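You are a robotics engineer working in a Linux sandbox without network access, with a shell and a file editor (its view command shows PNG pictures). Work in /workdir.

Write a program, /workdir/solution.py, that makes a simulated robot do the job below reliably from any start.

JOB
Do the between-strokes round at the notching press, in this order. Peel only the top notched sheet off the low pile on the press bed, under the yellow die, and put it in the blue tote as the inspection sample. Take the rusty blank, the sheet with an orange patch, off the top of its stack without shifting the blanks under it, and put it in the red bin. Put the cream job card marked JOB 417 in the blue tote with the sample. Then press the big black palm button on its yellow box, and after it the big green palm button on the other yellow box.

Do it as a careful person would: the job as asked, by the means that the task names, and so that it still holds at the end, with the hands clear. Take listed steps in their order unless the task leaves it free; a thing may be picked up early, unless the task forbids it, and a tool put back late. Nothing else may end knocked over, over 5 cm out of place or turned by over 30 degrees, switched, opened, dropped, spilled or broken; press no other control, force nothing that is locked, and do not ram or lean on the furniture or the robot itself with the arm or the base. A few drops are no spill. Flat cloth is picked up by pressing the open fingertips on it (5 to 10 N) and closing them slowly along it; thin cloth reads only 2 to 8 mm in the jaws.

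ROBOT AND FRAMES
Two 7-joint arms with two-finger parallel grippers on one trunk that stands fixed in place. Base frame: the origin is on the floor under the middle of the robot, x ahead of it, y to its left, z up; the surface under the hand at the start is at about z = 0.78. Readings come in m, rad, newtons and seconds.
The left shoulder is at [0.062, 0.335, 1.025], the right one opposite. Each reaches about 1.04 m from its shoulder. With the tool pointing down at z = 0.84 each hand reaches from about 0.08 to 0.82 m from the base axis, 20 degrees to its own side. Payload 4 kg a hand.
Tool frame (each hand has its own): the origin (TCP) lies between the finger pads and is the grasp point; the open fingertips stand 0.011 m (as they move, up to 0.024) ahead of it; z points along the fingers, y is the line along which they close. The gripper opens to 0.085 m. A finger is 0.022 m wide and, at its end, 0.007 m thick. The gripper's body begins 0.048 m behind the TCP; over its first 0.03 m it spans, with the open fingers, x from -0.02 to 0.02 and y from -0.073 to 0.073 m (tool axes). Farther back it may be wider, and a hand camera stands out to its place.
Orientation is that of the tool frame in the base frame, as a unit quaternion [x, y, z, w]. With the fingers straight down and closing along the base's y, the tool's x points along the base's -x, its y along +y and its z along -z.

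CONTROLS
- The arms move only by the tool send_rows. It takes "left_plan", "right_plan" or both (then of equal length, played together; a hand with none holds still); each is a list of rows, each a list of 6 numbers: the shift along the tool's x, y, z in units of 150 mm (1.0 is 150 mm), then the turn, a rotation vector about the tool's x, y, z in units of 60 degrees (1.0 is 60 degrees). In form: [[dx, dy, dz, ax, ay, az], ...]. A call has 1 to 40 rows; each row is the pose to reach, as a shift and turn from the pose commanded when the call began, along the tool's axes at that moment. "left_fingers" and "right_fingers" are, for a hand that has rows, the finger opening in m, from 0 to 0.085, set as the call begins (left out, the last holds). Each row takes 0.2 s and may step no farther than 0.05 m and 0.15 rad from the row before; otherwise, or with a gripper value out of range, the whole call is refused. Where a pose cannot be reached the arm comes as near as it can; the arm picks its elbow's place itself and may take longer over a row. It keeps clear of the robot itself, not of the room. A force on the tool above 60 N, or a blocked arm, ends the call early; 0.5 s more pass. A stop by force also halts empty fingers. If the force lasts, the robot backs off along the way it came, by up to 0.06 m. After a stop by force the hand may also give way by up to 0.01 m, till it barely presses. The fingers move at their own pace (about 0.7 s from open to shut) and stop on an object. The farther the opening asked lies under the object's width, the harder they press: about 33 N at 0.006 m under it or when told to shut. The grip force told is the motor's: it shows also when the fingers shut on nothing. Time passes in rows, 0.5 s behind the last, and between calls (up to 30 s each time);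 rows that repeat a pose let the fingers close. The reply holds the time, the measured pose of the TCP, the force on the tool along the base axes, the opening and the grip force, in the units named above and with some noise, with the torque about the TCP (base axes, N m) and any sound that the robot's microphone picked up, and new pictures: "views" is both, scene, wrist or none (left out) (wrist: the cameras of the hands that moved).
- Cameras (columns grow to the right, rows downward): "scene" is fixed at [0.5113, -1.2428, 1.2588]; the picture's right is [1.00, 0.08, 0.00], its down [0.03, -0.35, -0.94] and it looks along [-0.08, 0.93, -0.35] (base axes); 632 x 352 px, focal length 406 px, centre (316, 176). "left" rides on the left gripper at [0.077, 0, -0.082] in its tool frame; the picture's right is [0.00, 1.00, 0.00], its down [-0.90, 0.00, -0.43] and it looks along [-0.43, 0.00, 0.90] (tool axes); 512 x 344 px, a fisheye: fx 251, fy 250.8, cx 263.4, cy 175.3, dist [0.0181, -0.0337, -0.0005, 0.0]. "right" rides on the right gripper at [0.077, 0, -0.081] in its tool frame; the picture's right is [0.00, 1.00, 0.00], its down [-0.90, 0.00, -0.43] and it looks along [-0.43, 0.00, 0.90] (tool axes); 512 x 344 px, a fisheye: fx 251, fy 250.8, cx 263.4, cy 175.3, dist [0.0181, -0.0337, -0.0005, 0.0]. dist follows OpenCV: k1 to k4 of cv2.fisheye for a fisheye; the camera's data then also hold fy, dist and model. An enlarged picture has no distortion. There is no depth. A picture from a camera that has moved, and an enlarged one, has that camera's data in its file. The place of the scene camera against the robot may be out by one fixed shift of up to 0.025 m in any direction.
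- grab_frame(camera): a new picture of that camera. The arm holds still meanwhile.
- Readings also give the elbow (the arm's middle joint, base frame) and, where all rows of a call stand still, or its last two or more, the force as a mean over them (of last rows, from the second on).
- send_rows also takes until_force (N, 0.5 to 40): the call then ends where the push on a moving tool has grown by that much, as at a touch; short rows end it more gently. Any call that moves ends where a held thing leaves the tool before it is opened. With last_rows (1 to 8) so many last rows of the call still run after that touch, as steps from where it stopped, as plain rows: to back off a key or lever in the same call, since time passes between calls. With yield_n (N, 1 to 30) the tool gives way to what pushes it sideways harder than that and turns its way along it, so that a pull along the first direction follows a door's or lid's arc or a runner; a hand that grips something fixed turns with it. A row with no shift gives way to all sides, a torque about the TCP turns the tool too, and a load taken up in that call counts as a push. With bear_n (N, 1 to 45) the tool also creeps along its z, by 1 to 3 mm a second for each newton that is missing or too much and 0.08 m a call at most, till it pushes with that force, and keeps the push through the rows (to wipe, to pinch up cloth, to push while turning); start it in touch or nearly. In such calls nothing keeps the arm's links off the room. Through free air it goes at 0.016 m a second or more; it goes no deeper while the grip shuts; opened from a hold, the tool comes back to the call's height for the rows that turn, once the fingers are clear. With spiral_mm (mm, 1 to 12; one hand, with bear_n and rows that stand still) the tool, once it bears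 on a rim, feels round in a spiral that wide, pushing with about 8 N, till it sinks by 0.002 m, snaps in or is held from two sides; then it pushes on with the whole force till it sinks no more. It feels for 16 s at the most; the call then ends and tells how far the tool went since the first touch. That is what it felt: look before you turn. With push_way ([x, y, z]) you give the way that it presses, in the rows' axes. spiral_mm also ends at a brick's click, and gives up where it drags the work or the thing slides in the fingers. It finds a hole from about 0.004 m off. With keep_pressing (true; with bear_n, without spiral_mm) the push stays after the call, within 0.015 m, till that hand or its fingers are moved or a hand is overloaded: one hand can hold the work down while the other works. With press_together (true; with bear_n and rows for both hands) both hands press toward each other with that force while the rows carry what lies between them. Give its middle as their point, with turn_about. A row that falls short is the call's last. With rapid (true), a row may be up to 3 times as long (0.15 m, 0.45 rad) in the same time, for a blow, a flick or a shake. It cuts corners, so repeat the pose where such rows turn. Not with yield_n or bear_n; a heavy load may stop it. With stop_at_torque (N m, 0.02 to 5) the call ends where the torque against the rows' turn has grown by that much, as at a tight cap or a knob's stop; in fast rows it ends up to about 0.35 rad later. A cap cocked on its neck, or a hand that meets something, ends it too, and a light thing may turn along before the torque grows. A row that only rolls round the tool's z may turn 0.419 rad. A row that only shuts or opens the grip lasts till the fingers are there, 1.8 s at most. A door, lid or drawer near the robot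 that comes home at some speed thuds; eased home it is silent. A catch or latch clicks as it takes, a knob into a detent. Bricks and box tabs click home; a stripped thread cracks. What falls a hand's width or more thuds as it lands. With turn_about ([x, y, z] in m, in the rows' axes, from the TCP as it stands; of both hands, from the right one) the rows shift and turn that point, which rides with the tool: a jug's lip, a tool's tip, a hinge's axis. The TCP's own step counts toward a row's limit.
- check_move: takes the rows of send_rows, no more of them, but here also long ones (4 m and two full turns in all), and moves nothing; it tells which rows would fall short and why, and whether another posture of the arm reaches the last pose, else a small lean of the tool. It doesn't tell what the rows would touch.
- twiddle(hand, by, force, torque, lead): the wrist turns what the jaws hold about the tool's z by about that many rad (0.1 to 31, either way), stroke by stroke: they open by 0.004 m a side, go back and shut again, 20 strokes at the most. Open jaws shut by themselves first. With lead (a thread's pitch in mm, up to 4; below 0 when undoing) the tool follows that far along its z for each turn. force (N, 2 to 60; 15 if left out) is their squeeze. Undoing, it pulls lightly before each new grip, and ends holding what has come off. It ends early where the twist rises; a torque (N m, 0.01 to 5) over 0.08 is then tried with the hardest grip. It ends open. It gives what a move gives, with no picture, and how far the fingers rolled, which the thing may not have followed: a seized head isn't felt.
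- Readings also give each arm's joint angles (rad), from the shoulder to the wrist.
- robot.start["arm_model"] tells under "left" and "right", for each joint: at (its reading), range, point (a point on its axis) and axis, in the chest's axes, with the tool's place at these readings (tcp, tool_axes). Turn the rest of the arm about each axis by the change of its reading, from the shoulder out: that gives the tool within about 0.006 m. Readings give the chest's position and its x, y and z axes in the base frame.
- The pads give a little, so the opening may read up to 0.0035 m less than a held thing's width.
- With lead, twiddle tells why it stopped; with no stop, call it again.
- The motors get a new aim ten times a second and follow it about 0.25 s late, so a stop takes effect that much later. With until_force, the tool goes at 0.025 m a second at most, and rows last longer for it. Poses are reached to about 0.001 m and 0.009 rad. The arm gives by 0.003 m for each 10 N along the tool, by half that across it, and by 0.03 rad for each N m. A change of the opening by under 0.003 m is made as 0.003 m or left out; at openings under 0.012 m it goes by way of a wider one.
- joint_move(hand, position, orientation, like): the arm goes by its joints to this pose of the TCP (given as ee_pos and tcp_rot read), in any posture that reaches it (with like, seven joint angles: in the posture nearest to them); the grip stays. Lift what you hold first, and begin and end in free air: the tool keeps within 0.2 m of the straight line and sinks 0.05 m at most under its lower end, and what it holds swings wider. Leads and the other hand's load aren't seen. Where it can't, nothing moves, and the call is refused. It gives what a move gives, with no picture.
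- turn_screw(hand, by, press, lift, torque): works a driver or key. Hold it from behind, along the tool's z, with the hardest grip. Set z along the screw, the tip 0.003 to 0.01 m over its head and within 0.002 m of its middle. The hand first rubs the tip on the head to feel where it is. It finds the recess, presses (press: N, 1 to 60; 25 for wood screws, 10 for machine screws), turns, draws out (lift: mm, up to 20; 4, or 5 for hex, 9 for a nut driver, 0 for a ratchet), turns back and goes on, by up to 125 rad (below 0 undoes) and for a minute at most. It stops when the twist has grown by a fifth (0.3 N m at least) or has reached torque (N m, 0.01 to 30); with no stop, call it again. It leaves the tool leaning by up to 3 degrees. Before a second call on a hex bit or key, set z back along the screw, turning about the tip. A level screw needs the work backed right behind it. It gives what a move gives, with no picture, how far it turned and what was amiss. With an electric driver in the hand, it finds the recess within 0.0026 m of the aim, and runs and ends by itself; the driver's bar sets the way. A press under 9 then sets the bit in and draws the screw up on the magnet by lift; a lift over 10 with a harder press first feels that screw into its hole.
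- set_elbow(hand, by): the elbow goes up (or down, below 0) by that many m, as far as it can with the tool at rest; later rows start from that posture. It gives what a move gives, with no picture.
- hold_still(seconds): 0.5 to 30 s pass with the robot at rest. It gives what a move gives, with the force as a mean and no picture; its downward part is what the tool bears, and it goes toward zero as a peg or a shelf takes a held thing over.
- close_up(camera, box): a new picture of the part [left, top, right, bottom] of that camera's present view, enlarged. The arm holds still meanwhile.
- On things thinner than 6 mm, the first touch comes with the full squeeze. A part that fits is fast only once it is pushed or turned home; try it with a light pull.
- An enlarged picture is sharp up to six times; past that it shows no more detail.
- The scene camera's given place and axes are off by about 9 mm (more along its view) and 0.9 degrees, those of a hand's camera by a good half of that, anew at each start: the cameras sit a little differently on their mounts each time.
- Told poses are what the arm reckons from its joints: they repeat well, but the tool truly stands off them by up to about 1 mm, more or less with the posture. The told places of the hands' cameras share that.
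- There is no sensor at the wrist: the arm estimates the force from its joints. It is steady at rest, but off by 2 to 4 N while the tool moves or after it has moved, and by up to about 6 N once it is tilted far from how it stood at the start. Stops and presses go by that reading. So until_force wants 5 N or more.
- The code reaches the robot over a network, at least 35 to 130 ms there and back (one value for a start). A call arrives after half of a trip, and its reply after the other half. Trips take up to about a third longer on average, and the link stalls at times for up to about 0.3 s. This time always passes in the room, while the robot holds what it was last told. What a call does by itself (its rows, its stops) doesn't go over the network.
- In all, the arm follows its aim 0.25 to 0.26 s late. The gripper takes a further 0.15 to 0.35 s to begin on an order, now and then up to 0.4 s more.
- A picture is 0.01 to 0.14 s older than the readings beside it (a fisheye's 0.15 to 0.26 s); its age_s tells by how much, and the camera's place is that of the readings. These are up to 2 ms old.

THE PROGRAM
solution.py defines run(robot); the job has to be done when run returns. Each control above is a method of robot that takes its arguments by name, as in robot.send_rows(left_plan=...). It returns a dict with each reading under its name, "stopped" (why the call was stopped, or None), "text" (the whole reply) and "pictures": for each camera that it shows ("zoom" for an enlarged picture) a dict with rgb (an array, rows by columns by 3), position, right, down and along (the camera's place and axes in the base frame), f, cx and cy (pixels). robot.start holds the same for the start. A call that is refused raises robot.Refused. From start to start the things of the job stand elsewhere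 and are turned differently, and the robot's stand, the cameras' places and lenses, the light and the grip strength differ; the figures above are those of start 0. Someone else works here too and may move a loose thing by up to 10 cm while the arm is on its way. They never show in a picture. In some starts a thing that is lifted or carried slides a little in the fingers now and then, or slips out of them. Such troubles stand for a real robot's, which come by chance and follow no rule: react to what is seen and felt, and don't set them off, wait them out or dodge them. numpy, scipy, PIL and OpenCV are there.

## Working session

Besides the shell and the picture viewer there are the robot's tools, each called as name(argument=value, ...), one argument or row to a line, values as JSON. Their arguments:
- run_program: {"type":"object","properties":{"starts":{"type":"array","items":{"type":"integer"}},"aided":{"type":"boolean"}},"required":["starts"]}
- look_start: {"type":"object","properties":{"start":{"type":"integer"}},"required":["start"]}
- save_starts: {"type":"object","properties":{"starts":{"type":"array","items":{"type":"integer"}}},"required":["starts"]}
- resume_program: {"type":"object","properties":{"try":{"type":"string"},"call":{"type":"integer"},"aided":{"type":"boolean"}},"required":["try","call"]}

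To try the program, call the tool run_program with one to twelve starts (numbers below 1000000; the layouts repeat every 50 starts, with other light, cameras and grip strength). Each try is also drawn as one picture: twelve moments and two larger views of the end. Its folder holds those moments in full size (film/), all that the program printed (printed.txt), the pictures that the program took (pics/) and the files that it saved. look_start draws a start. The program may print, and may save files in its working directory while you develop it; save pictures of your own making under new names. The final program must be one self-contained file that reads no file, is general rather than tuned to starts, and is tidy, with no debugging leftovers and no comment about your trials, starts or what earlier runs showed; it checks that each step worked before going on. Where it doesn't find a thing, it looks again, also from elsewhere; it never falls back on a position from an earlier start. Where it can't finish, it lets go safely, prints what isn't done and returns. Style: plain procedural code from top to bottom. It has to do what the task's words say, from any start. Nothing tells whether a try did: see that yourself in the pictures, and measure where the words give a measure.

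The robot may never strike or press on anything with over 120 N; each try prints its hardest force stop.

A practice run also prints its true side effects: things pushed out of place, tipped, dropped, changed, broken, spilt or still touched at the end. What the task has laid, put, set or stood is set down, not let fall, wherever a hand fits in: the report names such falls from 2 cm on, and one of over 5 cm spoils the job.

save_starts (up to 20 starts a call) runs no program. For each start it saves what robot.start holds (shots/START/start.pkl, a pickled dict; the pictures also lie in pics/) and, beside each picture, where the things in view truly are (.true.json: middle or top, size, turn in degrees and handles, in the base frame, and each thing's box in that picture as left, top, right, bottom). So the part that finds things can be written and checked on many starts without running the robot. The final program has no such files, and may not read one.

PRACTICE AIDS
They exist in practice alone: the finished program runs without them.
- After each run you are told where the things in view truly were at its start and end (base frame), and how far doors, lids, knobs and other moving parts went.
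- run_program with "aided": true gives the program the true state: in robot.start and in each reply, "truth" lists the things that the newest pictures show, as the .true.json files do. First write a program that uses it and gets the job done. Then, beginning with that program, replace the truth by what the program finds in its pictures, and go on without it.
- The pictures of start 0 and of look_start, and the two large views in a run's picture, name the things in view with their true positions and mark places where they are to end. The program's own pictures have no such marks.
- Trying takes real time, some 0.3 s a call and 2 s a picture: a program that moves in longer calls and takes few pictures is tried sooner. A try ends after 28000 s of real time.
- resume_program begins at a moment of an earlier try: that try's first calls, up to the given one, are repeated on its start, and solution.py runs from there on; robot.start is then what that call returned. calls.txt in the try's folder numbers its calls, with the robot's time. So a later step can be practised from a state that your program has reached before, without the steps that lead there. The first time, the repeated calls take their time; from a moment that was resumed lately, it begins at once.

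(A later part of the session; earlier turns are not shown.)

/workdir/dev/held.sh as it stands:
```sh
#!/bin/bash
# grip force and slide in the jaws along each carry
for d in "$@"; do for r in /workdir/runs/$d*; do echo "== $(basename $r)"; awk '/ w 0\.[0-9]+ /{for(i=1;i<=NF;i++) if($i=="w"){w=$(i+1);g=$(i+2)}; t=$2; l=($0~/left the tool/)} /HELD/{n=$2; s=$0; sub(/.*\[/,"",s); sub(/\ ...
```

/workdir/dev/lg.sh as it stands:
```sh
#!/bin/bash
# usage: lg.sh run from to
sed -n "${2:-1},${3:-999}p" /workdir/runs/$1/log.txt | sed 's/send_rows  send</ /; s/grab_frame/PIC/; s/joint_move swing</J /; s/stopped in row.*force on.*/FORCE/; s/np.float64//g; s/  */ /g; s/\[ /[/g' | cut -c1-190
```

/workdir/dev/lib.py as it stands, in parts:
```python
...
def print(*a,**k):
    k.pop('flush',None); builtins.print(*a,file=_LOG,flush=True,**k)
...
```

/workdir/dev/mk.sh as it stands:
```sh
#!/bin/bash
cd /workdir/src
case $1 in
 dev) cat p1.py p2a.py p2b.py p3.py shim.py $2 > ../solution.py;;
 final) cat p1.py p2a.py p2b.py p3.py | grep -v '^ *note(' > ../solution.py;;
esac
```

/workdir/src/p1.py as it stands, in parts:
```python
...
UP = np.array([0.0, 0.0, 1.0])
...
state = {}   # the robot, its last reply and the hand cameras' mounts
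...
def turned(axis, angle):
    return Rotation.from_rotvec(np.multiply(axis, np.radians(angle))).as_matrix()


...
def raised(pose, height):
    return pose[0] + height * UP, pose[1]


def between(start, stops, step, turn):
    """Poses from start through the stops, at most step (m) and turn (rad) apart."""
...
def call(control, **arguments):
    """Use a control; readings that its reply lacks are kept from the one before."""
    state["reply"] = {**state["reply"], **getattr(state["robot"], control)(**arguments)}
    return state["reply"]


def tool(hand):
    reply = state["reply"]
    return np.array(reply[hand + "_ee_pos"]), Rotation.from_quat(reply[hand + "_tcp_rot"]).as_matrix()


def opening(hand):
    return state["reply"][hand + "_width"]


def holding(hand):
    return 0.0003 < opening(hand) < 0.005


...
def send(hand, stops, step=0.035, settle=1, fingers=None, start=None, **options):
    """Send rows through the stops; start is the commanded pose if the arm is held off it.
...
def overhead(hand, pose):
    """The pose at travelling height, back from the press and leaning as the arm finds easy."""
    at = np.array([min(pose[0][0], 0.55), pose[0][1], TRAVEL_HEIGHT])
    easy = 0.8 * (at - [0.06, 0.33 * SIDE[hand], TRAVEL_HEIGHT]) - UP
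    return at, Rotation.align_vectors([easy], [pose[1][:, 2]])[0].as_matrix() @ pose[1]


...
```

run_program(
  starts=[191,211,212,213,214,215,217,219],
  aided=true,
)

```text
start 191: the program ran to its end; ended at 426 s after 207 calls; force stops 0; side effects: none; picture: runs/044_start191/film.png
truly, at the start (base frame, m): notched sheet middle [0.819, -0.103, 0.787], turned -77.0 degrees; dispatch tote middle [0.461, -0.138, 0.84], turned 180.0 degrees; rusty blank middle [0.702, 0.334, 0.88], turned -90.0 degrees; reject bin middle [0.353, 0.472, 0.842], turned 90.0 degrees; job card middle [0.3, 0.054, 0.811], turned -90.0 degrees; black palm button middle [0.535, 0.08, 0.849], slid to -0.0 (shut 0.0, open 0.006); green palm button middle [0.535, -0.3, 0.849], slid to -0.0 (shut 0.0, open 0.006); counter reset button middle [0.515, 0.255, 0.852], slid to -0.0 (shut 0.0, open 0.005); mode selector middle [0.53, 0.35, 0.854], turned to 0.0 degrees (shut 0.0, open 60.0); stop button middle [0.52, 0.415, 0.852], slid to -0.0 (shut 0.0, open 0.005); start button middle [0.52, 0.465, 0.852], slid to -0.0 (shut 0.0, open 0.005); mains isolator middle [0.43, -0.78, 0.863], turned to 90.0 degrees (shut 0.0, open 90.0); sanding block middle [0.3, 0.054, 0.795], turned -90.0 degrees; emergency stop knob middle [0.535, 0.53, 0.869], slid to 0.0 (shut 0.0, open 0.008); steel blank middle [0.702, 0.334, 0.879], turned -91.0 degrees; steel blank middle [0.702, 0.334, 0.879], turned -91.0 degrees
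truly, at the end (base frame, m): notched sheet middle [0.496, -0.158, 0.784], turned -180.0 degrees; dispatch tote middle [0.462, -0.138, 0.84], turned 180.0 degrees; reject bin middle [0.353, 0.471, 0.843], turned 90.0 degrees; job card middle [0.526, -0.138, 0.786], turned -92.0 degrees; black palm button middle [0.535, 0.08, 0.849], slid to -0.0 (shut 0.0, open 0.006); green palm button middle [0.535, -0.3, 0.849], slid to -0.0 (shut 0.0, open 0.006); big spanner middle [0.255, 0.774, 0.785], turned -88.0 degrees; shank nut middle [0.939, -0.149, 1.039], turned to 0.0 degrees (shut 0.0, open 360.0); emergency stop knob middle [0.535, 0.53, 0.869], slid to 0.0 (shut 0.0, open 0.008)
truly, parts that move: black palm button slides from 0 (shut) to 6 (open) mm: -0 at the start, -0 to 6 on the way, -0 at the end; green palm button slides from 0 (shut) to 6 (open) mm: -0 at the start, -0 to 6 on the way, -0 at the end; counter reset button slides from 0 (shut) to 5 (open) mm: -0 at the start, -0 to -0 on the way, -0 at the end; mode selector turns from 0 (shut) to 60 (open) degrees: 0 at the start, 0 to 0 on the way, 0 at the end; stop button slides from 0 (shut) to 5 (open) mm: -0 at the start, -0 to -0 on the way, -0 at the end; start button slides from 0 (shut) to 5 (open) mm: -0 at the start, -0 to -0 on the way, -0 at the end; mains isolator turns from 0 (shut) to 90 (open) degrees: 90 at the start, 90 to 90 on the way, 90 at the end; emergency stop knob slides from 0 (shut) to 8 (open) mm: 0 at the start, 0 to 0 on the way, 0 at the end
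The round is done.

start 211: the program ran to its end; ended at 401 s after 188 calls; force stops 0; side effects: none; picture: runs/044_start211/film.png
truly, at the start (base frame, m): notched sheet middle [0.819, -0.203, 0.787], turned -77.0 degrees; dispatch tote middle [0.362, -0.599, 0.84], turned -3.0 degrees; rusty blank middle [0.702, 0.234, 0.88], turned -90.0 degrees; reject bin middle [0.288, -0.057, 0.842], turned 15.0 degrees; job card middle [0.3, -0.309, 0.811], turned -90.0 degrees; black palm button middle [0.535, -0.02, 0.849], slid to -0.0 (shut 0.0, open 0.006); green palm button middle [0.535, -0.4, 0.849], slid to -0.0 (shut 0.0, open 0.006); counter reset button middle [0.515, 0.155, 0.852], slid to -0.0 (shut 0.0, open 0.005); sanding block middle [0.3, -0.309, 0.795], turned -90.0 degrees; mode selector middle [0.53, 0.25, 0.854], turned to 0.0 degrees (shut 0.0, open 60.0); steel blank middle [0.702, 0.234, 0.879], turned -91.0 degrees; steel blank middle [0.702, 0.234, 0.879], turned -91.0 degrees; steel blank middle [0.702, 0.234, 0.878], turned -91.0 degrees; steel blank middle [0.701, 0.235, 0.875], turned -92.0 degrees; steel blank middle [0.702, 0.235, 0.876], turned -91.0 degrees; stop button middle [0.52, 0.315, 0.852], slid to -0.0 (shut 0.0, open 0.005)
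truly, at the end (base frame, m): notched sheet middle [0.364, -0.618, 0.784], turned 177.0 degrees; dispatch tote middle [0.362, -0.599, 0.84], turned -3.0 degrees; rusty blank middle [0.293, -0.061, 0.784], turned -75.0 degrees; reject bin middle [0.288, -0.057, 0.843], turned 15.0 degrees; job card middle [0.359, -0.644, 0.786], turned -2.0 degrees; black palm button middle [0.535, -0.02, 0.849], slid to -0.0 (shut 0.0, open 0.006); green palm button middle [0.535, -0.4, 0.849], slid to -0.0 (shut 0.0, open 0.006); big spanner middle [0.255, 0.674, 0.785], turned -88.0 degrees; marker pen middle [0.35, 0.65, 0.789], turned -82.0 degrees; sanding block middle [0.308, -0.308, 0.795], turned -90.0 degrees; shank nut middle [0.939, -0.249, 1.039], turned to 0.0 degrees (shut 0.0, open 360.0)
truly, parts that move: black palm button slides from 0 (shut) to 6 (open) mm: -0 at the start, -0 to 6 on the way, -0 at the end; green palm button slides from 0 (shut) to 6 (open) mm: -0 at the start, -0 to 6 on the way, -0 at the end; counter reset button slides from 0 (shut) to 5 (open) mm: -0 at the start, -0 to -0 on the way, -0 at the end; mode selector turns from 0 (shut) to 60 (open) degrees: 0 at the start, 0 to 0 on the way, 0 at the end; stop button slides from 0 (shut) to 5 (open) mm: -0 at the start, -0 to -0 on the way, -0 at the end; start button slides from 0 (shut) to 5 (open) mm: -0 at the start, -0 to -0 on the way, -0 at the end; emergency stop knob slides from 0 (shut) to 8 (open) mm: 0 at the start, 0 to 0 on the way, 0 at the end; shank nut turns from 0 (shut) to 360 (open) degrees: 0 at the start, 0 to 0 on the way, 0 at the end
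The round is done.

start 212: the program ran to its end; ended at 376 s after 172 calls; force stops 0; side effects: none; picture: runs/044_start212/film.png
truly, at the start (base frame, m): notched sheet middle [0.819, -0.153, 0.787], turned -77.0 degrees; dispatch tote middle [0.389, -0.549, 0.84], turned -83.0 degrees; rusty blank middle [0.702, 0.284, 0.88], turned -90.0 degrees; reject bin middle [0.352, 0.023, 0.842], turned 141.0 degrees; job card middle [0.3, -0.195, 0.811], turned -90.0 degrees; black palm button middle [0.535, 0.03, 0.849], slid to -0.0 (shut 0.0, open 0.006); green palm button middle [0.535, -0.35, 0.849], slid to -0.0 (shut 0.0, open 0.006); counter reset button middle [0.515, 0.205, 0.852], slid to -0.0 (shut 0.0, open 0.005); mode selector middle [0.53, 0.3, 0.854], turned to 0.0 degrees (shut 0.0, open 60.0); sanding block middle [0.3, -0.195, 0.795], turned -90.0 degrees
truly, at the end (base frame, m): notched sheet middle [0.404, -0.548, 0.784], turned -81.0 degrees; dispatch tote middle [0.389, -0.549, 0.84], turned -83.0 degrees; rusty blank middle [0.354, 0.019, 0.784], turned -129.0 degrees; reject bin middle [0.353, 0.022, 0.843], turned 141.0 degrees; job card middle [0.435, -0.545, 0.786], turned 97.0 degrees; black palm button middle [0.535, 0.03, 0.849], slid to -0.0 (shut 0.0, open 0.006); green palm button middle [0.535, -0.35, 0.849], slid to -0.0 (shut 0.0, open 0.006); big spanner middle [0.255, 0.724, 0.785], turned -88.0 degrees; marker pen middle [0.35, 0.7, 0.789], turned -82.0 degrees; sanding block middle [0.31, -0.195, 0.795], turned -90.0 degrees; shank nut middle [0.939, -0.199, 1.039], turned to 0.0 degrees (shut 0.0, open 360.0)
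truly, parts that move: black palm button slides from 0 (shut) to 6 (open) mm: -0 at the start, -0 to 6 on the way, -0 at the end; green palm button slides from 0 (shut) to 6 (open) mm: -0 at the start, -0 to 6 on the way, -0 at the end; counter reset button slides from 0 (shut) to 5 (open) mm: -0 at the start, -0 to -0 on the way, -0 at the end; mode selector turns from 0 (shut) to 60 (open) degrees: 0 at the start, 0 to 0 on the way, 0 at the end; stop button slides from 0 (shut) to 5 (open) mm: -0 at the start, -0 to -0 on the way, -0 at the end; start button slides from 0 (shut) to 5 (open) mm: -0 at the start, -0 to -0 on the way, -0 at the end; emergency stop knob slides from 0 (shut) to 8 (open) mm: 0 at the start, 0 to 0 on the way, 0 at the end; mains isolator turns from 0 (shut) to 90 (open) degrees: 90 at the start, 90 to 90 on the way, 90 at the end
The round is done.

start 213: the program ran to its end; ended at 386 s after 180 calls; force stops 0; side effects: none; picture: runs/044_start213/film.png
truly, at the start (base frame, m): notched sheet middle [0.869, -0.153, 0.787], turned -77.0 degrees; dispatch tote middle [0.419, -0.61, 0.84], turned 151.0 degrees; rusty blank middle [0.752, 0.284, 0.88], turned -90.0 degrees; reject bin middle [0.404, 0.153, 0.843], turned -151.0 degrees; job card middle [0.35, -0.222, 0.811], turned -90.0 degrees; black palm button middle [0.585, 0.03, 0.849], slid to -0.0 (shut 0.0, open 0.006); green palm button middle [0.585, -0.35, 0.849], slid to -0.0 (shut 0.0, open 0.006); counter reset button middle [0.565, 0.205, 0.852], slid to -0.0 (shut 0.0, open 0.005); mode selector middle [0.58, 0.3, 0.854], turned to 0.0 degrees (shut 0.0, open 60.0); sanding block middle [0.35, -0.222, 0.795], turned -90.0 degrees
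truly, at the end (base frame, m): notched sheet middle [0.409, -0.627, 0.784], turned 151.0 degrees; dispatch tote middle [0.419, -0.61, 0.84], turned 151.0 degrees; rusty blank middle [0.406, 0.155, 0.784], turned -61.0 degrees; reject bin middle [0.405, 0.154, 0.843], turned -151.0 degrees; job card middle [0.425, -0.593, 0.786], turned -120.0 degrees; black palm button middle [0.585, 0.03, 0.849], slid to -0.0 (shut 0.0, open 0.006); green palm button middle [0.585, -0.35, 0.849], slid to -0.0 (shut 0.0, open 0.006); big spanner middle [0.305, 0.724, 0.785], turned -88.0 degrees; sanding block middle [0.35, -0.231, 0.795], turned -90.0 degrees; marker pen middle [0.4, 0.7, 0.789], turned -82.0 degrees
truly, parts that move: black palm button slides from 0 (shut) to 6 (open) mm: -0 at the start, -0 to 6 on the way, -0 at the end; green palm button slides from 0 (shut) to 6 (open) mm: -0 at the start, -0 to 6 on the way, -0 at the end; counter reset button slides from 0 (shut) to 5 (open) mm: -0 at the start, -0 to -0 on the way, -0 at the end; mode selector turns from 0 (shut) to 60 (open) degrees: 0 at the start, 0 to 0 on the way, 0 at the end; stop button slides from 0 (shut) to 5 (open) mm: -0 at the start, -0 to -0 on the way, -0 at the end; start button slides from 0 (shut) to 5 (open) mm: -0 at the start, -0 to -0 on the way, -0 at the end; emergency stop knob slides from 0 (shut) to 8 (open) mm: 0 at the start, 0 to 0 on the way, 0 at the end; mains isolator turns from 0 (shut) to 90 (open) degrees: 90 at the start, 90 to 90 on the way, 90 at the end
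The round is done.

start 214: the program ran to its end; ended at 326 s after 153 calls; force stops 0; side effects: blank stained was dropped, not set down; rusty blank was let fall 8 cm into its place; picture: runs/044_start214/film.png
truly, at the start (base frame, m): notched sheet middle [0.819, -0.203, 0.787], turned -77.0 degrees; dispatch tote middle [0.312, -0.53, 0.84], turned 85.0 degrees; rusty blank middle [0.702, 0.234, 0.88], turned -90.0 degrees; reject bin middle [0.308, 0.053, 0.843], turned 152.0 degrees; job card middle [0.3, -0.212, 0.811], turned -90.0 degrees; black palm button middle [0.535, -0.02, 0.849], slid to -0.0 (shut 0.0, open 0.006); green palm button middle [0.535, -0.4, 0.849], slid to -0.0 (shut 0.0, open 0.006); counter reset button middle [0.515, 0.155, 0.852], slid to -0.0 (shut 0.0, open 0.005); mode selector middle [0.53, 0.25, 0.854], turned to 0.0 degrees (shut 0.0, open 60.0); steel blank middle [0.702, 0.234, 0.879], turned -91.0 degrees; steel blank middle [0.702, 0.234, 0.879], turned -91.0 degrees; steel blank middle [0.702, 0.234, 0.878], turned -91.0 degrees; steel blank middle [0.703, 0.234, 0.877], turned -91.0 degrees; steel blank middle [0.702, 0.235, 0.876], turned -91.0 degrees; steel blank middle [0.701, 0.235, 0.875], turned -92.0 degrees; strapped blank bundle middle [0.703, 0.236, 0.859], turned -92.0 degrees
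truly, at the end (base frame, m): notched sheet middle [0.329, -0.528, 0.784], turned -94.0 degrees; dispatch tote middle [0.312, -0.53, 0.84], turned 85.0 degrees; rusty blank middle [0.64, 0.217, 0.88], turned -130.0 degrees; reject bin middle [0.308, 0.053, 0.843], turned 152.0 degrees; job card middle [0.3, -0.212, 0.811], turned -90.0 degrees; black palm button middle [0.535, -0.02, 0.849], slid to -0.0 (shut 0.0, open 0.006); green palm button middle [0.535, -0.4, 0.849], slid to -0.0 (shut 0.0, open 0.006); mode selector middle [0.53, 0.25, 0.854], turned to 0.0 degrees (shut 0.0, open 60.0); counter reset button middle [0.515, 0.155, 0.852], slid to -0.0 (shut 0.0, open 0.005); stop button middle [0.52, 0.315, 0.852], slid to -0.0 (shut 0.0, open 0.005); steel blank middle [0.7, 0.233, 0.879], turned -91.0 degrees; steel blank middle [0.699, 0.233, 0.879], turned -91.0 degrees; steel blank middle [0.7, 0.233, 0.878], turned -91.0 degrees; steel blank middle [0.701, 0.234, 0.877], turned -90.0 degrees; steel blank middle [0.701, 0.235, 0.876], turned -91.0 degrees; steel blank middle [0.7, 0.235, 0.875], turned -92.0 degrees
truly, parts that move: black palm button slides from 0 (shut) to 6 (open) mm: -0 at the start, -0 to -0 on the way, -0 at the end; green palm button slides from 0 (shut) to 6 (open) mm: -0 at the start, -0 to -0 on the way, -0 at the end; counter reset button slides from 0 (shut) to 5 (open) mm: -0 at the start, -0 to -0 on the way, -0 at the end; mode selector turns from 0 (shut) to 60 (open) degrees: 0 at the start, 0 to 0 on the way, 0 at the end; stop button slides from 0 (shut) to 5 (open) mm: -0 at the start, -0 to -0 on the way, -0 at the end; start button slides from 0 (shut) to 5 (open) mm: -0 at the start, -0 to -0 on the way, -0 at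 the end; emergency stop knob slides from 0 (shut) to 8 (open) mm: 0 at the start, 0 to 0 on the way, 0 at the end; mains isolator turns from 0 (shut) to 90 (open) degrees: 90 at the start, 90 to 90 on the way, 90 at the end
Stopped: the rusty blank was not seen after sliding it. Not done: the rusty blank into the red bin; the job card into the blue tote; pressing the black palm button; pressing the green palm button.

start 215: the program ran to its end; ended at 392 s after 179 calls; force stops 0; side effects: none; picture: runs/044_start215/film.png
truly, at the start (base frame, m): notched sheet middle [0.819, -0.103, 0.787], turned -77.0 degrees; dispatch tote middle [0.337, -0.515, 0.84], turned -56.0 degrees; rusty blank middle [0.702, 0.334, 0.88], turned -90.0 degrees; reject bin middle [0.293, 0.19, 0.843], turned 7.0 degrees; job card middle [0.3, -0.225, 0.811], turned -90.0 degrees; black palm button middle [0.535, 0.08, 0.849], slid to -0.0 (shut 0.0, open 0.006); green palm button middle [0.535, -0.3, 0.849], slid to -0.0 (shut 0.0, open 0.006); counter reset button middle [0.515, 0.255, 0.852], slid to -0.0 (shut 0.0, open 0.005); sanding block middle [0.3, -0.225, 0.795], turned -90.0 degrees; mode selector middle [0.53, 0.35, 0.854], turned to 0.0 degrees (shut 0.0, open 60.0); steel blank middle [0.702, 0.334, 0.879], turned -91.0 degrees; steel blank middle [0.702, 0.334, 0.879], turned -91.0 degrees; steel blank middle [0.702, 0.334, 0.878], turned -91.0 degrees; steel blank middle [0.703, 0.334, 0.877], turned -91.0 degrees; steel blank middle [0.701, 0.335, 0.875], turned -92.0 degrees; stop button middle [0.52, 0.415, 0.852], slid to -0.0 (shut 0.0, open 0.005)
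truly, at the end (base frame, m): notched sheet middle [0.35, -0.506, 0.784], turned -54.0 degrees; dispatch tote middle [0.337, -0.515, 0.84], turned -56.0 degrees; rusty blank middle [0.29, 0.19, 0.784], turned -83.0 degrees; reject bin middle [0.293, 0.19, 0.843], turned 7.0 degrees; job card middle [0.321, -0.523, 0.786], turned -146.0 degrees; black palm button middle [0.535, 0.08, 0.849], slid to -0.0 (shut 0.0, open 0.006); green palm button middle [0.535, -0.3, 0.849], slid to -0.0 (shut 0.0, open 0.006); big spanner middle [0.255, 0.774, 0.785], turned -88.0 degrees; marker pen middle [0.35, 0.75, 0.789], turned -82.0 degrees; sanding block middle [0.305, -0.199, 0.795], turned -95.0 degrees; shank nut middle [0.939, -0.149, 1.039], turned to 0.0 degrees (shut 0.0, open 360.0); emergency stop knob middle [0.535, 0.53, 0.869], slid to 0.0 (shut 0.0, open 0.008)
truly, parts that move: black palm button slides from 0 (shut) to 6 (open) mm: -0 at the start, -0 to 6 on the way, -0 at the end; green palm button slides from 0 (shut) to 6 (open) mm: -0 at the start, -0 to 6 on the way, -0 at the end; counter reset button slides from 0 (shut) to 5 (open) mm: -0 at the start, -0 to -0 on the way, -0 at the end; mode selector turns from 0 (shut) to 60 (open) degrees: 0 at the start, 0 to 0 on the way, 0 at the end; stop button slides from 0 (shut) to 5 (open) mm: -0 at the start, -0 to -0 on the way, -0 at the end; emergency stop knob slides from 0 (shut) to 8 (open) mm: 0 at the start, 0 to 0 on the way, 0 at the end; start button slides from 0 (shut) to 5 (open) mm: -0 at the start, -0 to -0 on the way, -0 at the end; mains isolator turns from 0 (shut) to 90 (open) degrees: 90 at the start, 90 to 90 on the way, 90 at the end
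The round is done.

start 217: the program ran to its end; ended at 401 s after 187 calls; force stops 0; side effects: none; picture: runs/044_start217/film.png
truly, at the start (base frame, m): notched sheet middle [0.819, -0.103, 0.787], turned -77.0 degrees; dispatch tote middle [0.369, -0.43, 0.84], turned -133.0 degrees; rusty blank middle [0.702, 0.334, 0.88], turned -90.0 degrees; reject bin middle [0.337, 0.29, 0.842], turned -55.0 degrees; job card middle [0.3, -0.077, 0.811], turned -90.0 degrees; black palm button middle [0.535, 0.08, 0.849], slid to -0.0 (shut 0.0, open 0.006); green palm button middle [0.535, -0.3, 0.849], slid to -0.0 (shut 0.0, open 0.006); counter reset button middle [0.515, 0.255, 0.852], slid to -0.0 (shut 0.0, open 0.005); sanding block middle [0.3, -0.077, 0.795], turned -90.0 degrees; mode selector middle [0.53, 0.35, 0.854], turned to 0.0 degrees (shut 0.0, open 60.0)
truly, at the end (base frame, m): notched sheet middle [0.375, -0.453, 0.784], turned -133.0 degrees; dispatch tote middle [0.369, -0.43, 0.84], turned -133.0 degrees; rusty blank middle [0.334, 0.286, 0.784], turned -144.0 degrees; reject bin middle [0.337, 0.29, 0.843], turned -55.0 degrees; job card middle [0.41, -0.382, 0.786], turned 137.0 degrees; black palm button middle [0.535, 0.08, 0.849], slid to -0.0 (shut 0.0, open 0.006); green palm button middle [0.535, -0.3, 0.849], slid to -0.0 (shut 0.0, open 0.006); big spanner middle [0.255, 0.774, 0.785], turned -88.0 degrees; marker pen middle [0.35, 0.75, 0.789], turned -82.0 degrees; shank nut middle [0.939, -0.149, 1.039], turned to 0.0 degrees (shut 0.0, open 360.0); emergency stop knob middle [0.535, 0.53, 0.869], slid to 0.0 (shut 0.0, open 0.008)
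truly, parts that move: black palm button slides from 0 (shut) to 6 (open) mm: -0 at the start, -0 to 6 on the way, -0 at the end; green palm button slides from 0 (shut) to 6 (open) mm: -0 at the start, -0 to 6 on the way, -0 at the end; counter reset button slides from 0 (shut) to 5 (open) mm: -0 at the start, -0 to -0 on the way, -0 at the end; mode selector turns from 0 (shut) to 60 (open) degrees: 0 at the start, 0 to 0 on the way, 0 at the end; stop button slides from 0 (shut) to 5 (open) mm: -0 at the start, -0 to -0 on the way, -0 at the end; emergency stop knob slides from 0 (shut) to 8 (open) mm: 0 at the start, 0 to 0 on the way, 0 at the end; start button slides from 0 (shut) to 5 (open) mm: -0 at the start, -0 to -0 on the way, -0 at the end; mains isolator turns from 0 (shut) to 90 (open) degrees: 90 at the start, 90 to 90 on the way, 90 at the end
The round is done.

start 219: the program ran to its end; ended at 409 s after 187 calls; force stops 0; side effects: none; picture: runs/044_start219/film.png
truly, at the start (base frame, m): notched sheet middle [0.819, -0.103, 0.787], turned -77.0 degrees; dispatch tote middle [0.354, -0.439, 0.84], turned 9.0 degrees; rusty blank middle [0.702, 0.334, 0.88], turned -90.0 degrees; reject bin middle [0.3, 0.01, 0.842], turned -2.0 degrees; job card middle [0.3, -0.208, 0.811], turned -90.0 degrees; black palm button middle [0.535, 0.08, 0.849], slid to -0.0 (shut 0.0, open 0.006); green palm button middle [0.535, -0.3, 0.849], slid to -0.0 (shut 0.0, open 0.006); counter reset button middle [0.515, 0.255, 0.852], slid to -0.0 (shut 0.0, open 0.005); sanding block middle [0.3, -0.208, 0.795], turned -90.0 degrees; mode selector middle [0.53, 0.35, 0.854], turned to 0.0 degrees (shut 0.0, open 60.0)
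truly, at the end (base frame, m): notched sheet middle [0.355, -0.453, 0.784], turned -171.0 degrees; dispatch tote middle [0.354, -0.439, 0.84], turned 9.0 degrees; rusty blank middle [0.295, 0.009, 0.784], turned -92.0 degrees; reject bin middle [0.3, 0.01, 0.843], turned -2.0 degrees; job card middle [0.346, -0.394, 0.786], turned -172.0 degrees; black palm button middle [0.535, 0.08, 0.849], slid to -0.0 (shut 0.0, open 0.006); green palm button middle [0.535, -0.3, 0.849], slid to -0.0 (shut 0.0, open 0.006); big spanner middle [0.255, 0.774, 0.785], turned -88.0 degrees; sanding block middle [0.31, -0.208, 0.795], turned -91.0 degrees; marker pen middle [0.35, 0.75, 0.789], turned -82.0 degrees; shank nut middle [0.939, -0.149, 1.039], turned to 0.0 degrees (shut 0.0, open 360.0); emergency stop knob middle [0.535, 0.53, 0.869], slid to 0.0 (shut 0.0, open 0.008)
truly, parts that move: black palm button slides from 0 (shut) to 6 (open) mm: -0 at the start, -0 to 6 on the way, -0 at the end; green palm button slides from 0 (shut) to 6 (open) mm: -0 at the start, -0 to 6 on the way, -0 at the end; counter reset button slides from 0 (shut) to 5 (open) mm: -0 at the start, -0 to -0 on the way, -0 at the end; mode selector turns from 0 (shut) to 60 (open) degrees: 0 at the start, 0 to 0 on the way, 0 at the end; stop button slides from 0 (shut) to 5 (open) mm: -0 at the start, -0 to -0 on the way, -0 at the end; emergency stop knob slides from 0 (shut) to 8 (open) mm: 0 at the start, 0 to 0 on the way, 0 at the end; start button slides from 0 (shut) to 5 (open) mm: -0 at the start, -0 to -0 on the way, -0 at the end; mains isolator turns from 0 (shut) to 90 (open) degrees: 90 at the start, 90 to 90 on the way, 90 at the end
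The round is done.
```

```bash
cd /workdir; dev/held.sh 044; n=$(grep -n GRIP runs/044_start214/log.txt | sed -n 2p | cut -d: -f1); dev/lg.sh 044_start214 $((n+8)) $((n+100))
```

```text
== 044_start191
notched: 0s[34.3N -29,51] 24s[34.7N -33,58]
rusty: 0s[34.2N 35,49]
job: 0s[36.0N 0,41] 10s[35.7N 0,45]
== 044_start211
notched: 0s[37.5N 2,51] 4s[37.5N 2,56]
rusty: 0s[36.9N -37,45] 4s[37.2N -36,50] 12s[37.3N -35,53]
job: 0s[38.6N 0,41]
== 044_start212
notched: 0s[28.5N -1,51]
rusty: 0s[28.7N -37,48] 10s[28.9N -36,51]
job: 0s[29.3N 1,41]
== 044_start213
notched: 0s[29.3N 0,54] 8s[29.3N 0,61]
rusty: 0s[29.3N -36,47]
job: 0s[31.3N 0,66]
== 044_start214
notched: 0s[21.8N -2,52] 9s[22.3N -2,61] 12s[21.8N -4,64]
rusty: 0s[21.4N -38,47]
== 044_start215
notched: 0s[16.7N 0,52]
rusty: 0s[17.4N 36,49] 11s[16.5N 33,54] 16s[16.4N 35,50]
job: 0s[18.5N 1,68] 3s[18.3N 0,73] 6s[17.0N 0,77]
== 044_start217
notched: 0s[26.2N 0,52] 4s[26.4N 0,57] 9s[26.7N -3,61] 14s[26.5N -6,64] 26s[26.7N -9,68]
rusty: 0s[26.8N 36,46] 3s[26.2N 33,52]
job: 0s[27.9N -2,40] 12s[28.3N -2,44]
== 044_start219
notched: 0s[28.8N 0,48]
rusty: 0s[29.4N 37,43]
job: 0s[31.2N -1,40]
102 240.7 l move<slide_by [0.7031 0.2334 0.9054] F [0.5 0.1 0. ] w 0.0853 0.0 
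103 242.7 l touch<slide_by [0.7033 0.2329 0.8957] F [-1. 2.3 2.6] w 0.0853 0.5 the force on the tool change
104 243.9 l slide_by<draw_out [0.7036 0.233 0.8955] F [-1.5 1.5 5.1] w 0.0853 0.6 
105 247.3 l slide_by<draw_out [0.6595 0.2327 0.8952] F [3.4 0. 6.5] w 0.0856 0.9 
106 248.4 l slide_by<draw_out [0.6578 0.2325 0.9145] F [0.3 0.4 -0.7] w 0.0853 0.0 
107 250.0 l move<draw_out [0.5674 0.2339 0.9905] F [0.6 2. -0.4] w 0.0853 0.1 
109 251.1 l PIC look<find_flat<draw_out [0.5676 0.2336 0.9901] F [0.4 1.9 -0.3] w 0.0853 0.0 
 TRUE rusty blank [0.668, 0.234, 0.88] -91.0 tilt 0
EDGES [6.4047 0.5229 5.4136 6.3369]
 ERR rusty blank [-0.5 -1.2] 0.0
110 253.7 l move<slide_by [0.6676 0.2328 0.9066] F [0.4 0. 0.5] w 0.0853 0.1 
111 256.2 l touch<slide_by [0.6679 0.2323 0.8958] F [-0.4 1. 1.8] w 0.0853 0.5 the force on the tool change
112 257.4 l slide_by<draw_out [0.668 0.2327 0.8955] F [0.2 1.6 7.1] w 0.0853 0.6 
113 259.1 l slide_by<draw_out [0.6595 0.2324 0.8954] F [2.5 1.7 6.6] w 0.0853 1.2 
114 260.3 l slide_by<draw_out [0.6585 0.2328 0.916 ] F [-1.3 0.8 -0.2] w 0.0853 0.2 
115 261.9 l move<draw_out [0.5671 0.2335 0.99 ] F [-0.8 0.6 1.1] w 0.0853 0.0 
117 263.0 l PIC look<find_flat<draw_out [0.5674 0.2333 0.9897] F [-0.9 0.5 1. ] w 0.0853 0.1 
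 TRUE rusty blank [0.662, 0.233, 0.88] -91.0 tilt 0
EDGES [6.6733 0.4319 5.4609 5.876 ]
 ERR rusty blank [-0.7 -0.3] 0.0
118 269.3 l move<pinch_up [0.578 0.1963 0.9135] F [0. 0.3 0.9] w 0.0327 0.1 
119 271.1 l move<pinch_up [0.6137 0.1977 0.8869] F [0.8 1.4 1.1] w 0.0327 0.2 
120 273.3 l touch<pinch_up [0.6131 0.1965 0.88 ] F [-0.3 1.6 3.6] w 0.0332 0.8 the force on the tool change
121 274.6 l pinch_up<transfer [0.6143 0.1962 0.8784] F [-2. 1.6 12.3] w 0.0343 4.4 
122 276.2 l pinch_up<transfer [0.6164 0.1958 0.8833] F [0.7 2.4 12.7] w 0.0219 29.0 
123 280.3 l pinch_up<transfer [0.6364 0.1962 0.9466] F [-1.6 0.1 -0.5] w 0.0008 21.4 
 HELD rusty blank [-0.038 0. 0.047]
124 282.6 l move<rise [0.6145 0.1967 1.0306] F [-0.1 0.7 1.3] w 0.0 23.3 the held thing left the tool
TROUBLE the left hand did not arrive (stopped in row 4 (left hand): the held thing left the tool; the commanded pose is now the measured one)
125 284.8 l move<rise [0.5499 0.197 1.1303] F [-0.4 0.5 0.5] w 0.0 23.6 
127 285.9 l PIC look<seen_in<transfer [0.5501 0.1972 1.1299] F [-0.3 0.5 0.4] w 0.0 23.3 
 TRUE rusty blank [0.675, 0.216, 0.88] -130.0 tilt 0
128 293.9 l joint_move joints_to<travel<seen_in [0.309 0.0502 1.1052] F [0.6 0.9 0.1] w 0.0 23.9 [0.8 0. -0.3 1.7 0.3 1.3 -1.2] 
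130 295.0 l PIC look<seen_in<transfer [0.309 0.0502 1.1051] F [0.7 0.9 0. ] w 0.0 23.4 
131 297.1 l move<rise [0.309 0.0503 1.1303] F [-0.5 1.1 0.5] w 0.0 23.7 
132 299.1 l joint_move joints_to<travel<seen_in [0.3087 0.0505 1.1045] F [0.9 -0.9 1. ] w 0.0 23.3 [0.7 0.2 -0.1 1.4 -0.1 1.6 -0.8] 
134 300.3 l PIC look<seen_in<transfer [0.3087 0.0504 1.1047] F [1. -1. 0.9] w 0.0 23.4 
135 302.5 l move<rise [0.3088 0.05 1.1306] F [-0.9 -0.4 1.2] w 0.0 23.7 
136 305.4 l joint_move joints_to<travel<find_again [0.5497 0.2333 1.13 ] F [-1.4 1.1 -0.4] w 0.0 22.9 [0. 0.2 -0.2 1.5 0. 1.1 -0.2] 
137 307.2 l move<find_again [0.5672 0.2327 0.9902] F [-0.6 1.5 1.2] w 0.0848 0.0 
 ERR rusty blank [28.2 16.9] 39.0
139 308.4 l PIC look<find_flat<find_again [0.5674 0.2328 0.9904] F [-0.6 1.5 1.2] w 0.0848 0.1 
EDGES [2.1767 0.4496 2.6547 6.3847]
141 310.1 l PIC look<find_flat<find_again [0.5674 0.2328 0.9904] F [-0.6 1.5 1.2] w 0.0848 0.0 
EDGES [0.9582 5.2502 3.4188 6.8292]
 ERR rusty blank [26.2 16.8] 39.0
142 312.9 l move<slide_by [0.7018 0.233 0.9059] F [0. 1.4 0.3] w 0.0848 0.1 
143 315.3 l touch<slide_by [0.7014 0.2324 0.8957] F [-1.3 1.1 1.1] w 0.0848 0.3 the force on the tool change
144 316.5 l slide_by<draw_out [0.702 0.2325 0.8954] F [-0.1 2.6 7.1] w 0.0853 1.5 
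145 319.8 l slide_by<draw_out [0.6595 0.2328 0.8953] F [1.8 1.5 6.5] w 0.0853 1.9 
146 320.8 l slide_by<draw_out [0.6585 0.2337 0.9159] F [-0.5 0.8 -0.8] w 0.0848 0.0 
147 322.4 l move<draw_out [0.5665 0.2332 0.99 ] F [0.3 0.4 0. ] w 0.0848 0.0 
149 323.6 l PIC look<find_flat<draw_out [0.5668 0.233 0.9903] F [0.3 0.4 -0.1] w 0.0848 0.1 
 TRUE rusty blank [0.64, 0.217, 0.88] -130.0 tilt 0
EDGES [0.3505 5.2501 5.3968 6.7648]
FAILED the rusty blank was not seen after sliding it
150 326.1 l move<rise [0.5488 0.2328 1.1298] F [-1. -0.7 1.5] w 0.0848 0.1 
```

```bash
cd /workdir; sed -n '140,152p' runs/044_start214/calls.txt | cut -c1-220; cat dev/t4.py | head -30; cat src/t4x.py | head -20
```

```text
140 310.1 s hold_still
141 310.2 s grab_frame
142 312.9 s send_rows
143 315.3 s send_rows
144 316.5 s send_rows
145 319.8 s send_rows
146 320.8 s send_rows
147 322.4 s send_rows
148 323.6 s hold_still
149 323.7 s grab_frame
150 326.1 s send_rows
import sys,subprocess
def build(head,pinch):
    s=open('/workdir/src/t4.py').read().replace('        PINCH\n',''.join('        '+l+'\n' for l in pinch.strip('\n').split('\n')))
    open('/workdir/src/t4x.py','w').write('\n'+head+'\n'+s); subprocess.run(['/workdir/dev/mk.sh','dev','t4x.py'])
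PINCH1='''
if preload:
    move(hand, way[2:3], step=0.01)
    sink = touch(hand, way[3], 0.003, 0.007) - preload
    pressed = raised(way[3], sink); send(hand, [pressed], settle=2)
else:
    sink=0; pressed=grip_pose(grip,far,angle,0,pitch); move(hand,[pressed],step=0.01)
send(hand, [pressed], start=pressed, fingers=0, settle=2)
t=true(); closed=(opening(hand),state["reply"][hand+"_grip_force"],state["reply"][hand+"_wrist_force"][2],round(1000*(t["centre"]-at0)@heading(angle)),t["tilt"])
arc = [grip_pose(grip, far + 0.004 * share * heading(angle) + (1 - share) * sink * UP, angle, pitch * share, pitch) for share in np.arange(1, 17) / 16]
send(hand, arc, start=pressed)
'''

FLAT=SHEET;HAND="right";HOME=(0.819,-0.103,0.787);VARIANTS=[(45,0.033,0.010,55,-0.05),(47,0.033,0.010,55,-0.03),(47,0.033,0.013,55,-0.03),(43,0.033,0.010,60,-0.055),(45,0.033,0.007,55,-0.05)]

def run(robot):
    state.update(robot=robot, reply=robot.start, mounts={})
    flat=FLAT; hand=HAND; name=flat["name"]
    def true():
        ts=[t for t in state["reply"]["truth"] if t["name"]==name]
        return max(ts,key=lambda t:t["centre"][2]-0.02*np.linalg.norm(np.subtract(t["centre"],HOME)[:2])*-1)
    def true_place():
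        call("grab_frame",camera=hand); t=true(); places[name]=(np.array([*t["centre"][:2],flat["top"]]),t["yaw"])
    def pile(): return [t["centre"][:2] for t in sorted(state["reply"]["truth"],key=lambda t:-t["centre"][2]) if t["name"] in (name,"steel blank") and np.linalg.norm(np.subtract(t["centre"],HOME)[:2])<0.06][1:3]
    true_place(); _,angle0,_,_=facing(flat,0)
    for pitch,depth,preload,skew,offset in VARIANTS:
        for _ in range(4):
            remaining=flat["slide"]+(places[name][0]-HOME)@heading(angle0)
            if abs(remaining)<0.002: break
            slide_by(hand,flat,angle0,remaining); move(hand,[view_pose(flat,np.array(HOME),angle0)]); true_place()
        at,angle,length,width=facing(flat,angle0); at0=at; at=at-0.001*heading(angle)
        grip=dict(angle=angle,length=length,width=width,depth=depth,pitch=pitch,roll=1,skew=skew,offset=offset)
```

```bash
cd /workdir; cat > src/t5.py <<'E'

def run(robot):
    state.update(robot=robot, reply=robot.start, mounts={})
    hand="left"
    def show(tag):
        p,R=tool(hand); t=[t for t in state["reply"]["truth"] if t["name"]=="rusty blank"][0]
        _b.print(tag, state["reply"]["clock"], p, opening(hand), state["reply"][hand+"_grip_force"], (R.T@(t["centre"]-p)).round(3), t["yaw"], t["tilt"], state["reply"].get("stopped"))
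    call("hold_still",seconds=0.5); show("start")
    now=tool(hand); clear=now[0]+0.05*UP,now[1]
    poses=between(now,[raised(now,0.02),clear,overhead(hand,clear)],0.035,0.11)
    for i,p in enumerate(poses):
        send(hand,[p],settle=0); show(i)
        if not holding(hand): break
E
dev/mk.sh dev t5.py
```

```text
(no output)
```

resume_program(
  try="044_start214",
  call=123,
  aided=true,
)

```text
start 214: the program ran to its end; ended at 288 s after 9 calls; force stops 0; side effects: blank stained is still touched; picture: runs/045_start214/film.png
truly, at the start (base frame, m): notched sheet middle [0.819, -0.203, 0.787], turned -77.0 degrees; dispatch tote middle [0.312, -0.53, 0.84], turned 85.0 degrees; rusty blank middle [0.702, 0.234, 0.88], turned -90.0 degrees; reject bin middle [0.308, 0.053, 0.843], turned 152.0 degrees; job card middle [0.3, -0.212, 0.811], turned -90.0 degrees; black palm button middle [0.535, -0.02, 0.849], slid to -0.0 (shut 0.0, open 0.006); green palm button middle [0.535, -0.4, 0.849], slid to -0.0 (shut 0.0, open 0.006); counter reset button middle [0.515, 0.155, 0.852], slid to -0.0 (shut 0.0, open 0.005); mode selector middle [0.53, 0.25, 0.854], turned to 0.0 degrees (shut 0.0, open 60.0); steel blank middle [0.702, 0.234, 0.879], turned -91.0 degrees; steel blank middle [0.702, 0.234, 0.879], turned -91.0 degrees; steel blank middle [0.702, 0.234, 0.878], turned -91.0 degrees; steel blank middle [0.703, 0.234, 0.877], turned -91.0 degrees; steel blank middle [0.702, 0.235, 0.876], turned -91.0 degrees; steel blank middle [0.701, 0.235, 0.875], turned -92.0 degrees; strapped blank bundle middle [0.703, 0.236, 0.859], turned -92.0 degrees
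truly, at the end (base frame, m): notched sheet middle [0.329, -0.528, 0.784], turned -94.0 degrees; dispatch tote middle [0.312, -0.53, 0.84], turned 85.0 degrees; rusty blank middle [0.577, 0.208, 1.064], turned -103.0 degrees; reject bin middle [0.308, 0.053, 0.843], turned 152.0 degrees; job card middle [0.3, -0.212, 0.811], turned -90.0 degrees; black palm button middle [0.535, -0.02, 0.849], slid to -0.0 (shut 0.0, open 0.006); green palm button middle [0.535, -0.4, 0.849], slid to -0.0 (shut 0.0, open 0.006); mode selector middle [0.53, 0.25, 0.854], turned to 0.0 degrees (shut 0.0, open 60.0); counter reset button middle [0.515, 0.155, 0.852], slid to -0.0 (shut 0.0, open 0.005); steel blank middle [0.701, 0.234, 0.879], turned -91.0 degrees; steel blank middle [0.701, 0.234, 0.879], turned -91.0 degrees; steel blank middle [0.701, 0.234, 0.878], turned -90.0 degrees; steel blank middle [0.702, 0.234, 0.877], turned -90.0 degrees; steel blank middle [0.701, 0.235, 0.876], turned -91.0 degrees; steel blank middle [0.7, 0.235, 0.876], turned -92.0 degrees; steel blank middle [0.702, 0.235, 0.875], turned -91.0 degrees
truly, parts that move: black palm button slides from 0 (shut) to 6 (open) mm: -0 at the start, -0 to -0 on the way, -0 at the end; green palm button slides from 0 (shut) to 6 (open) mm: -0 at the start, -0 to -0 on the way, -0 at the end; counter reset button slides from 0 (shut) to 5 (open) mm: -0 at the start, -0 to -0 on the way, -0 at the end; mode selector turns from 0 (shut) to 60 (open) degrees: 0 at the start, 0 to 0 on the way, 0 at the end; stop button slides from 0 (shut) to 5 (open) mm: -0 at the start, -0 to -0 on the way, -0 at the end; start button slides from 0 (shut) to 5 (open) mm: -0 at the start, -0 to -0 on the way, -0 at the end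; emergency stop knob slides from 0 (shut) to 8 (open) mm: 0 at the start, 0 to 0 on the way, 0 at the end; mains isolator turns from 0 (shut) to 90 (open) degrees: 90 at the start, 90 to 90 on the way, 90 at the end
start 279.3 [0.6359 0.1956 0.9468] 0.0008 22.2 [-0.038  0.001  0.049] -92.0 37 None
0 280.1 [0.6355 0.1956 0.9668] 0.0008 22.0 [-0.038  0.     0.049] -92.0 38 None
1 281.0 [0.6365 0.1959 0.9964] 0.0008 21.3 [-0.038  0.     0.048] -92.0 38 None
2 282.6 [0.6211 0.1963 1.0193] 0.0008 21.7 [-0.021 -0.     0.07 ] -108.0 42 None
3 284.1 [0.607  0.1951 1.0416] 0.0008 21.7 [-0.021  0.     0.07 ] -108.0 48 None
4 285.0 [0.5935 0.1962 1.0631] 0.0008 21.7 [-0.021  0.     0.071] -107.0 53 None
5 285.9 [0.5787 0.1958 1.0859] 0.0008 21.7 [-0.021  0.     0.071] -106.0 58 None
6 286.7 [0.5634 0.1954 1.1067] 0.0008 21.9 [-0.021  0.001  0.071] -104.0 64 None
7 287.6 [0.5502 0.1952 1.1304] 0.0008 22.1 [-0.02   0.     0.071] -103.0 69 None
```

```bash
cd /workdir; python - <<'E'
p=open('src/t5.py').read()
p=p.replace('state["reply"].get("stopped"))','np.array(state["reply"][hand+"_joint angles"]).round(2), state["reply"].get("stopped"))')
p=p.replace('overhead(hand,clear)],0.035,0.11)','overhead(hand,clear)],0.012,0.11)[:14]')
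open('src/t5.py','w').write(p)
E
dev/mk.sh dev t5.py
```

```text
(no output)
```

resume_program(
  try="044_start214",
  call=123,
  aided=true,
)

```text
start 214: the program ran to its end; ended at 286 s after 8 calls; force stops 0; side effects: blank stained was dropped, not set down; rusty blank was let fall 7 cm into its place; picture: runs/046_start214/film.png
truly, at the start (base frame, m): notched sheet middle [0.819, -0.203, 0.787], turned -77.0 degrees; dispatch tote middle [0.312, -0.53, 0.84], turned 85.0 degrees; rusty blank middle [0.702, 0.234, 0.88], turned -90.0 degrees; reject bin middle [0.308, 0.053, 0.843], turned 152.0 degrees; job card middle [0.3, -0.212, 0.811], turned -90.0 degrees; black palm button middle [0.535, -0.02, 0.849], slid to -0.0 (shut 0.0, open 0.006); green palm button middle [0.535, -0.4, 0.849], slid to -0.0 (shut 0.0, open 0.006); counter reset button middle [0.515, 0.155, 0.852], slid to -0.0 (shut 0.0, open 0.005); mode selector middle [0.53, 0.25, 0.854], turned to 0.0 degrees (shut 0.0, open 60.0); steel blank middle [0.702, 0.234, 0.879], turned -91.0 degrees; steel blank middle [0.702, 0.234, 0.879], turned -91.0 degrees; steel blank middle [0.702, 0.234, 0.878], turned -91.0 degrees; steel blank middle [0.703, 0.234, 0.877], turned -91.0 degrees; steel blank middle [0.702, 0.235, 0.876], turned -91.0 degrees; steel blank middle [0.701, 0.235, 0.875], turned -92.0 degrees; strapped blank bundle middle [0.703, 0.236, 0.859], turned -92.0 degrees
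truly, at the end (base frame, m): notched sheet middle [0.329, -0.528, 0.784], turned -94.0 degrees; dispatch tote middle [0.312, -0.53, 0.84], turned 85.0 degrees; rusty blank middle [0.673, 0.209, 0.88], turned -111.0 degrees; reject bin middle [0.308, 0.053, 0.843], turned 152.0 degrees; job card middle [0.3, -0.212, 0.811], turned -90.0 degrees; black palm button middle [0.535, -0.02, 0.849], slid to -0.0 (shut 0.0, open 0.006); green palm button middle [0.535, -0.4, 0.849], slid to -0.0 (shut 0.0, open 0.006); steel blank middle [0.701, 0.234, 0.879], turned -91.0 degrees; steel blank middle [0.701, 0.234, 0.879], turned -91.0 degrees; steel blank middle [0.701, 0.234, 0.878], turned -90.0 degrees; steel blank middle [0.702, 0.234, 0.877], turned -90.0 degrees; steel blank middle [0.701, 0.235, 0.876], turned -91.0 degrees; steel blank middle [0.7, 0.235, 0.875], turned -92.0 degrees; steel blank middle [0.702, 0.235, 0.875], turned -91.0 degrees; strapped blank bundle middle [0.703, 0.236, 0.859], turned -92.0 degrees; mode selector middle [0.53, 0.25, 0.854], turned to 0.0 degrees (shut 0.0, open 60.0)
truly, parts that move: black palm button slides from 0 (shut) to 6 (open) mm: -0 at the start, -0 to -0 on the way, -0 at the end; green palm button slides from 0 (shut) to 6 (open) mm: -0 at the start, -0 to -0 on the way, -0 at the end; counter reset button slides from 0 (shut) to 5 (open) mm: -0 at the start, -0 to -0 on the way, -0 at the end; mode selector turns from 0 (shut) to 60 (open) degrees: 0 at the start, 0 to 0 on the way, 0 at the end
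start 279.3 [0.6359 0.1956 0.9468] 0.0008 22.2 [-0.038  0.001  0.049] -92.0 37 [ 0.17  0.48 -0.27  2.11  2.29  0.52 -0.93] None
0 280.1 [0.636  0.1959 0.9574] 0.0008 22.0 [-0.038  0.     0.048] -92.0 38 [ 0.18  0.46 -0.26  2.1   2.25  0.49 -0.89] None
1 281.0 [0.636  0.1959 0.9665] 0.0008 21.3 [-0.038  0.     0.048] -92.0 38 [ 0.19  0.43 -0.24  2.09  2.21  0.46 -0.85] None
2 281.8 [0.6357 0.1952 0.9765] 0.0008 21.7 [-0.038  0.001  0.049] -92.0 37 [ 0.2   0.41 -0.23  2.09  2.18  0.45 -0.82] None
3 282.8 [0.6359 0.1964 0.9864] 0.0008 21.9 [-0.037 -0.     0.048] -92.0 38 [ 0.25  0.38 -0.15  2.07  2.1   0.38 -0.75] None
4 283.7 [0.6358 0.1948 0.9969] 0.0008 21.6 [-0.038 -0.     0.048] -92.0 37 [ 0.26  0.36 -0.14  2.06  2.06  0.37 -0.71] None
5 284.6 [0.6298 0.1962 1.0066] 0.0008 21.7 [-0.038  0.     0.048] -92.0 39 [ 0.36  0.32  0.    2.04  1.85  0.26 -0.51] None
6 285.8 [0.6238 0.1953 1.0164] 0.0 23.3 [-0.016  0.069  0.127] -111.0 0 [ 0.37  0.29  0.02  2.    1.36  0.24 -0.02] stopped in row 1 (left hand): the held thing left the tool; the commanded pose is now the measured one
```

```bash
cd /workdir; python - <<'E'
p=open('src/t5.py').read()
i=p.index('    now=tool(hand)'); j=p.index('    for i,p in')
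p=p[:i]+'''    now=tool(hand); far=now[0]+now[1]@[0,0,0.108]
    poses=[]
    for a in (5,10,15,20,25,30):
        R=turned([0,1,0],a); poses.append((far+0.012*UP+R@(now[0]-far),R@now[1]))
    poses+=[raised(poses[-1],h) for h in (0.015,0.03,0.045,0.06,0.075,0.09,0.11,0.14)]
'''+p[j:]
open('src/t5.py','w').write(p)
E
dev/mk.sh dev t5.py
```

```text
(no output)
```

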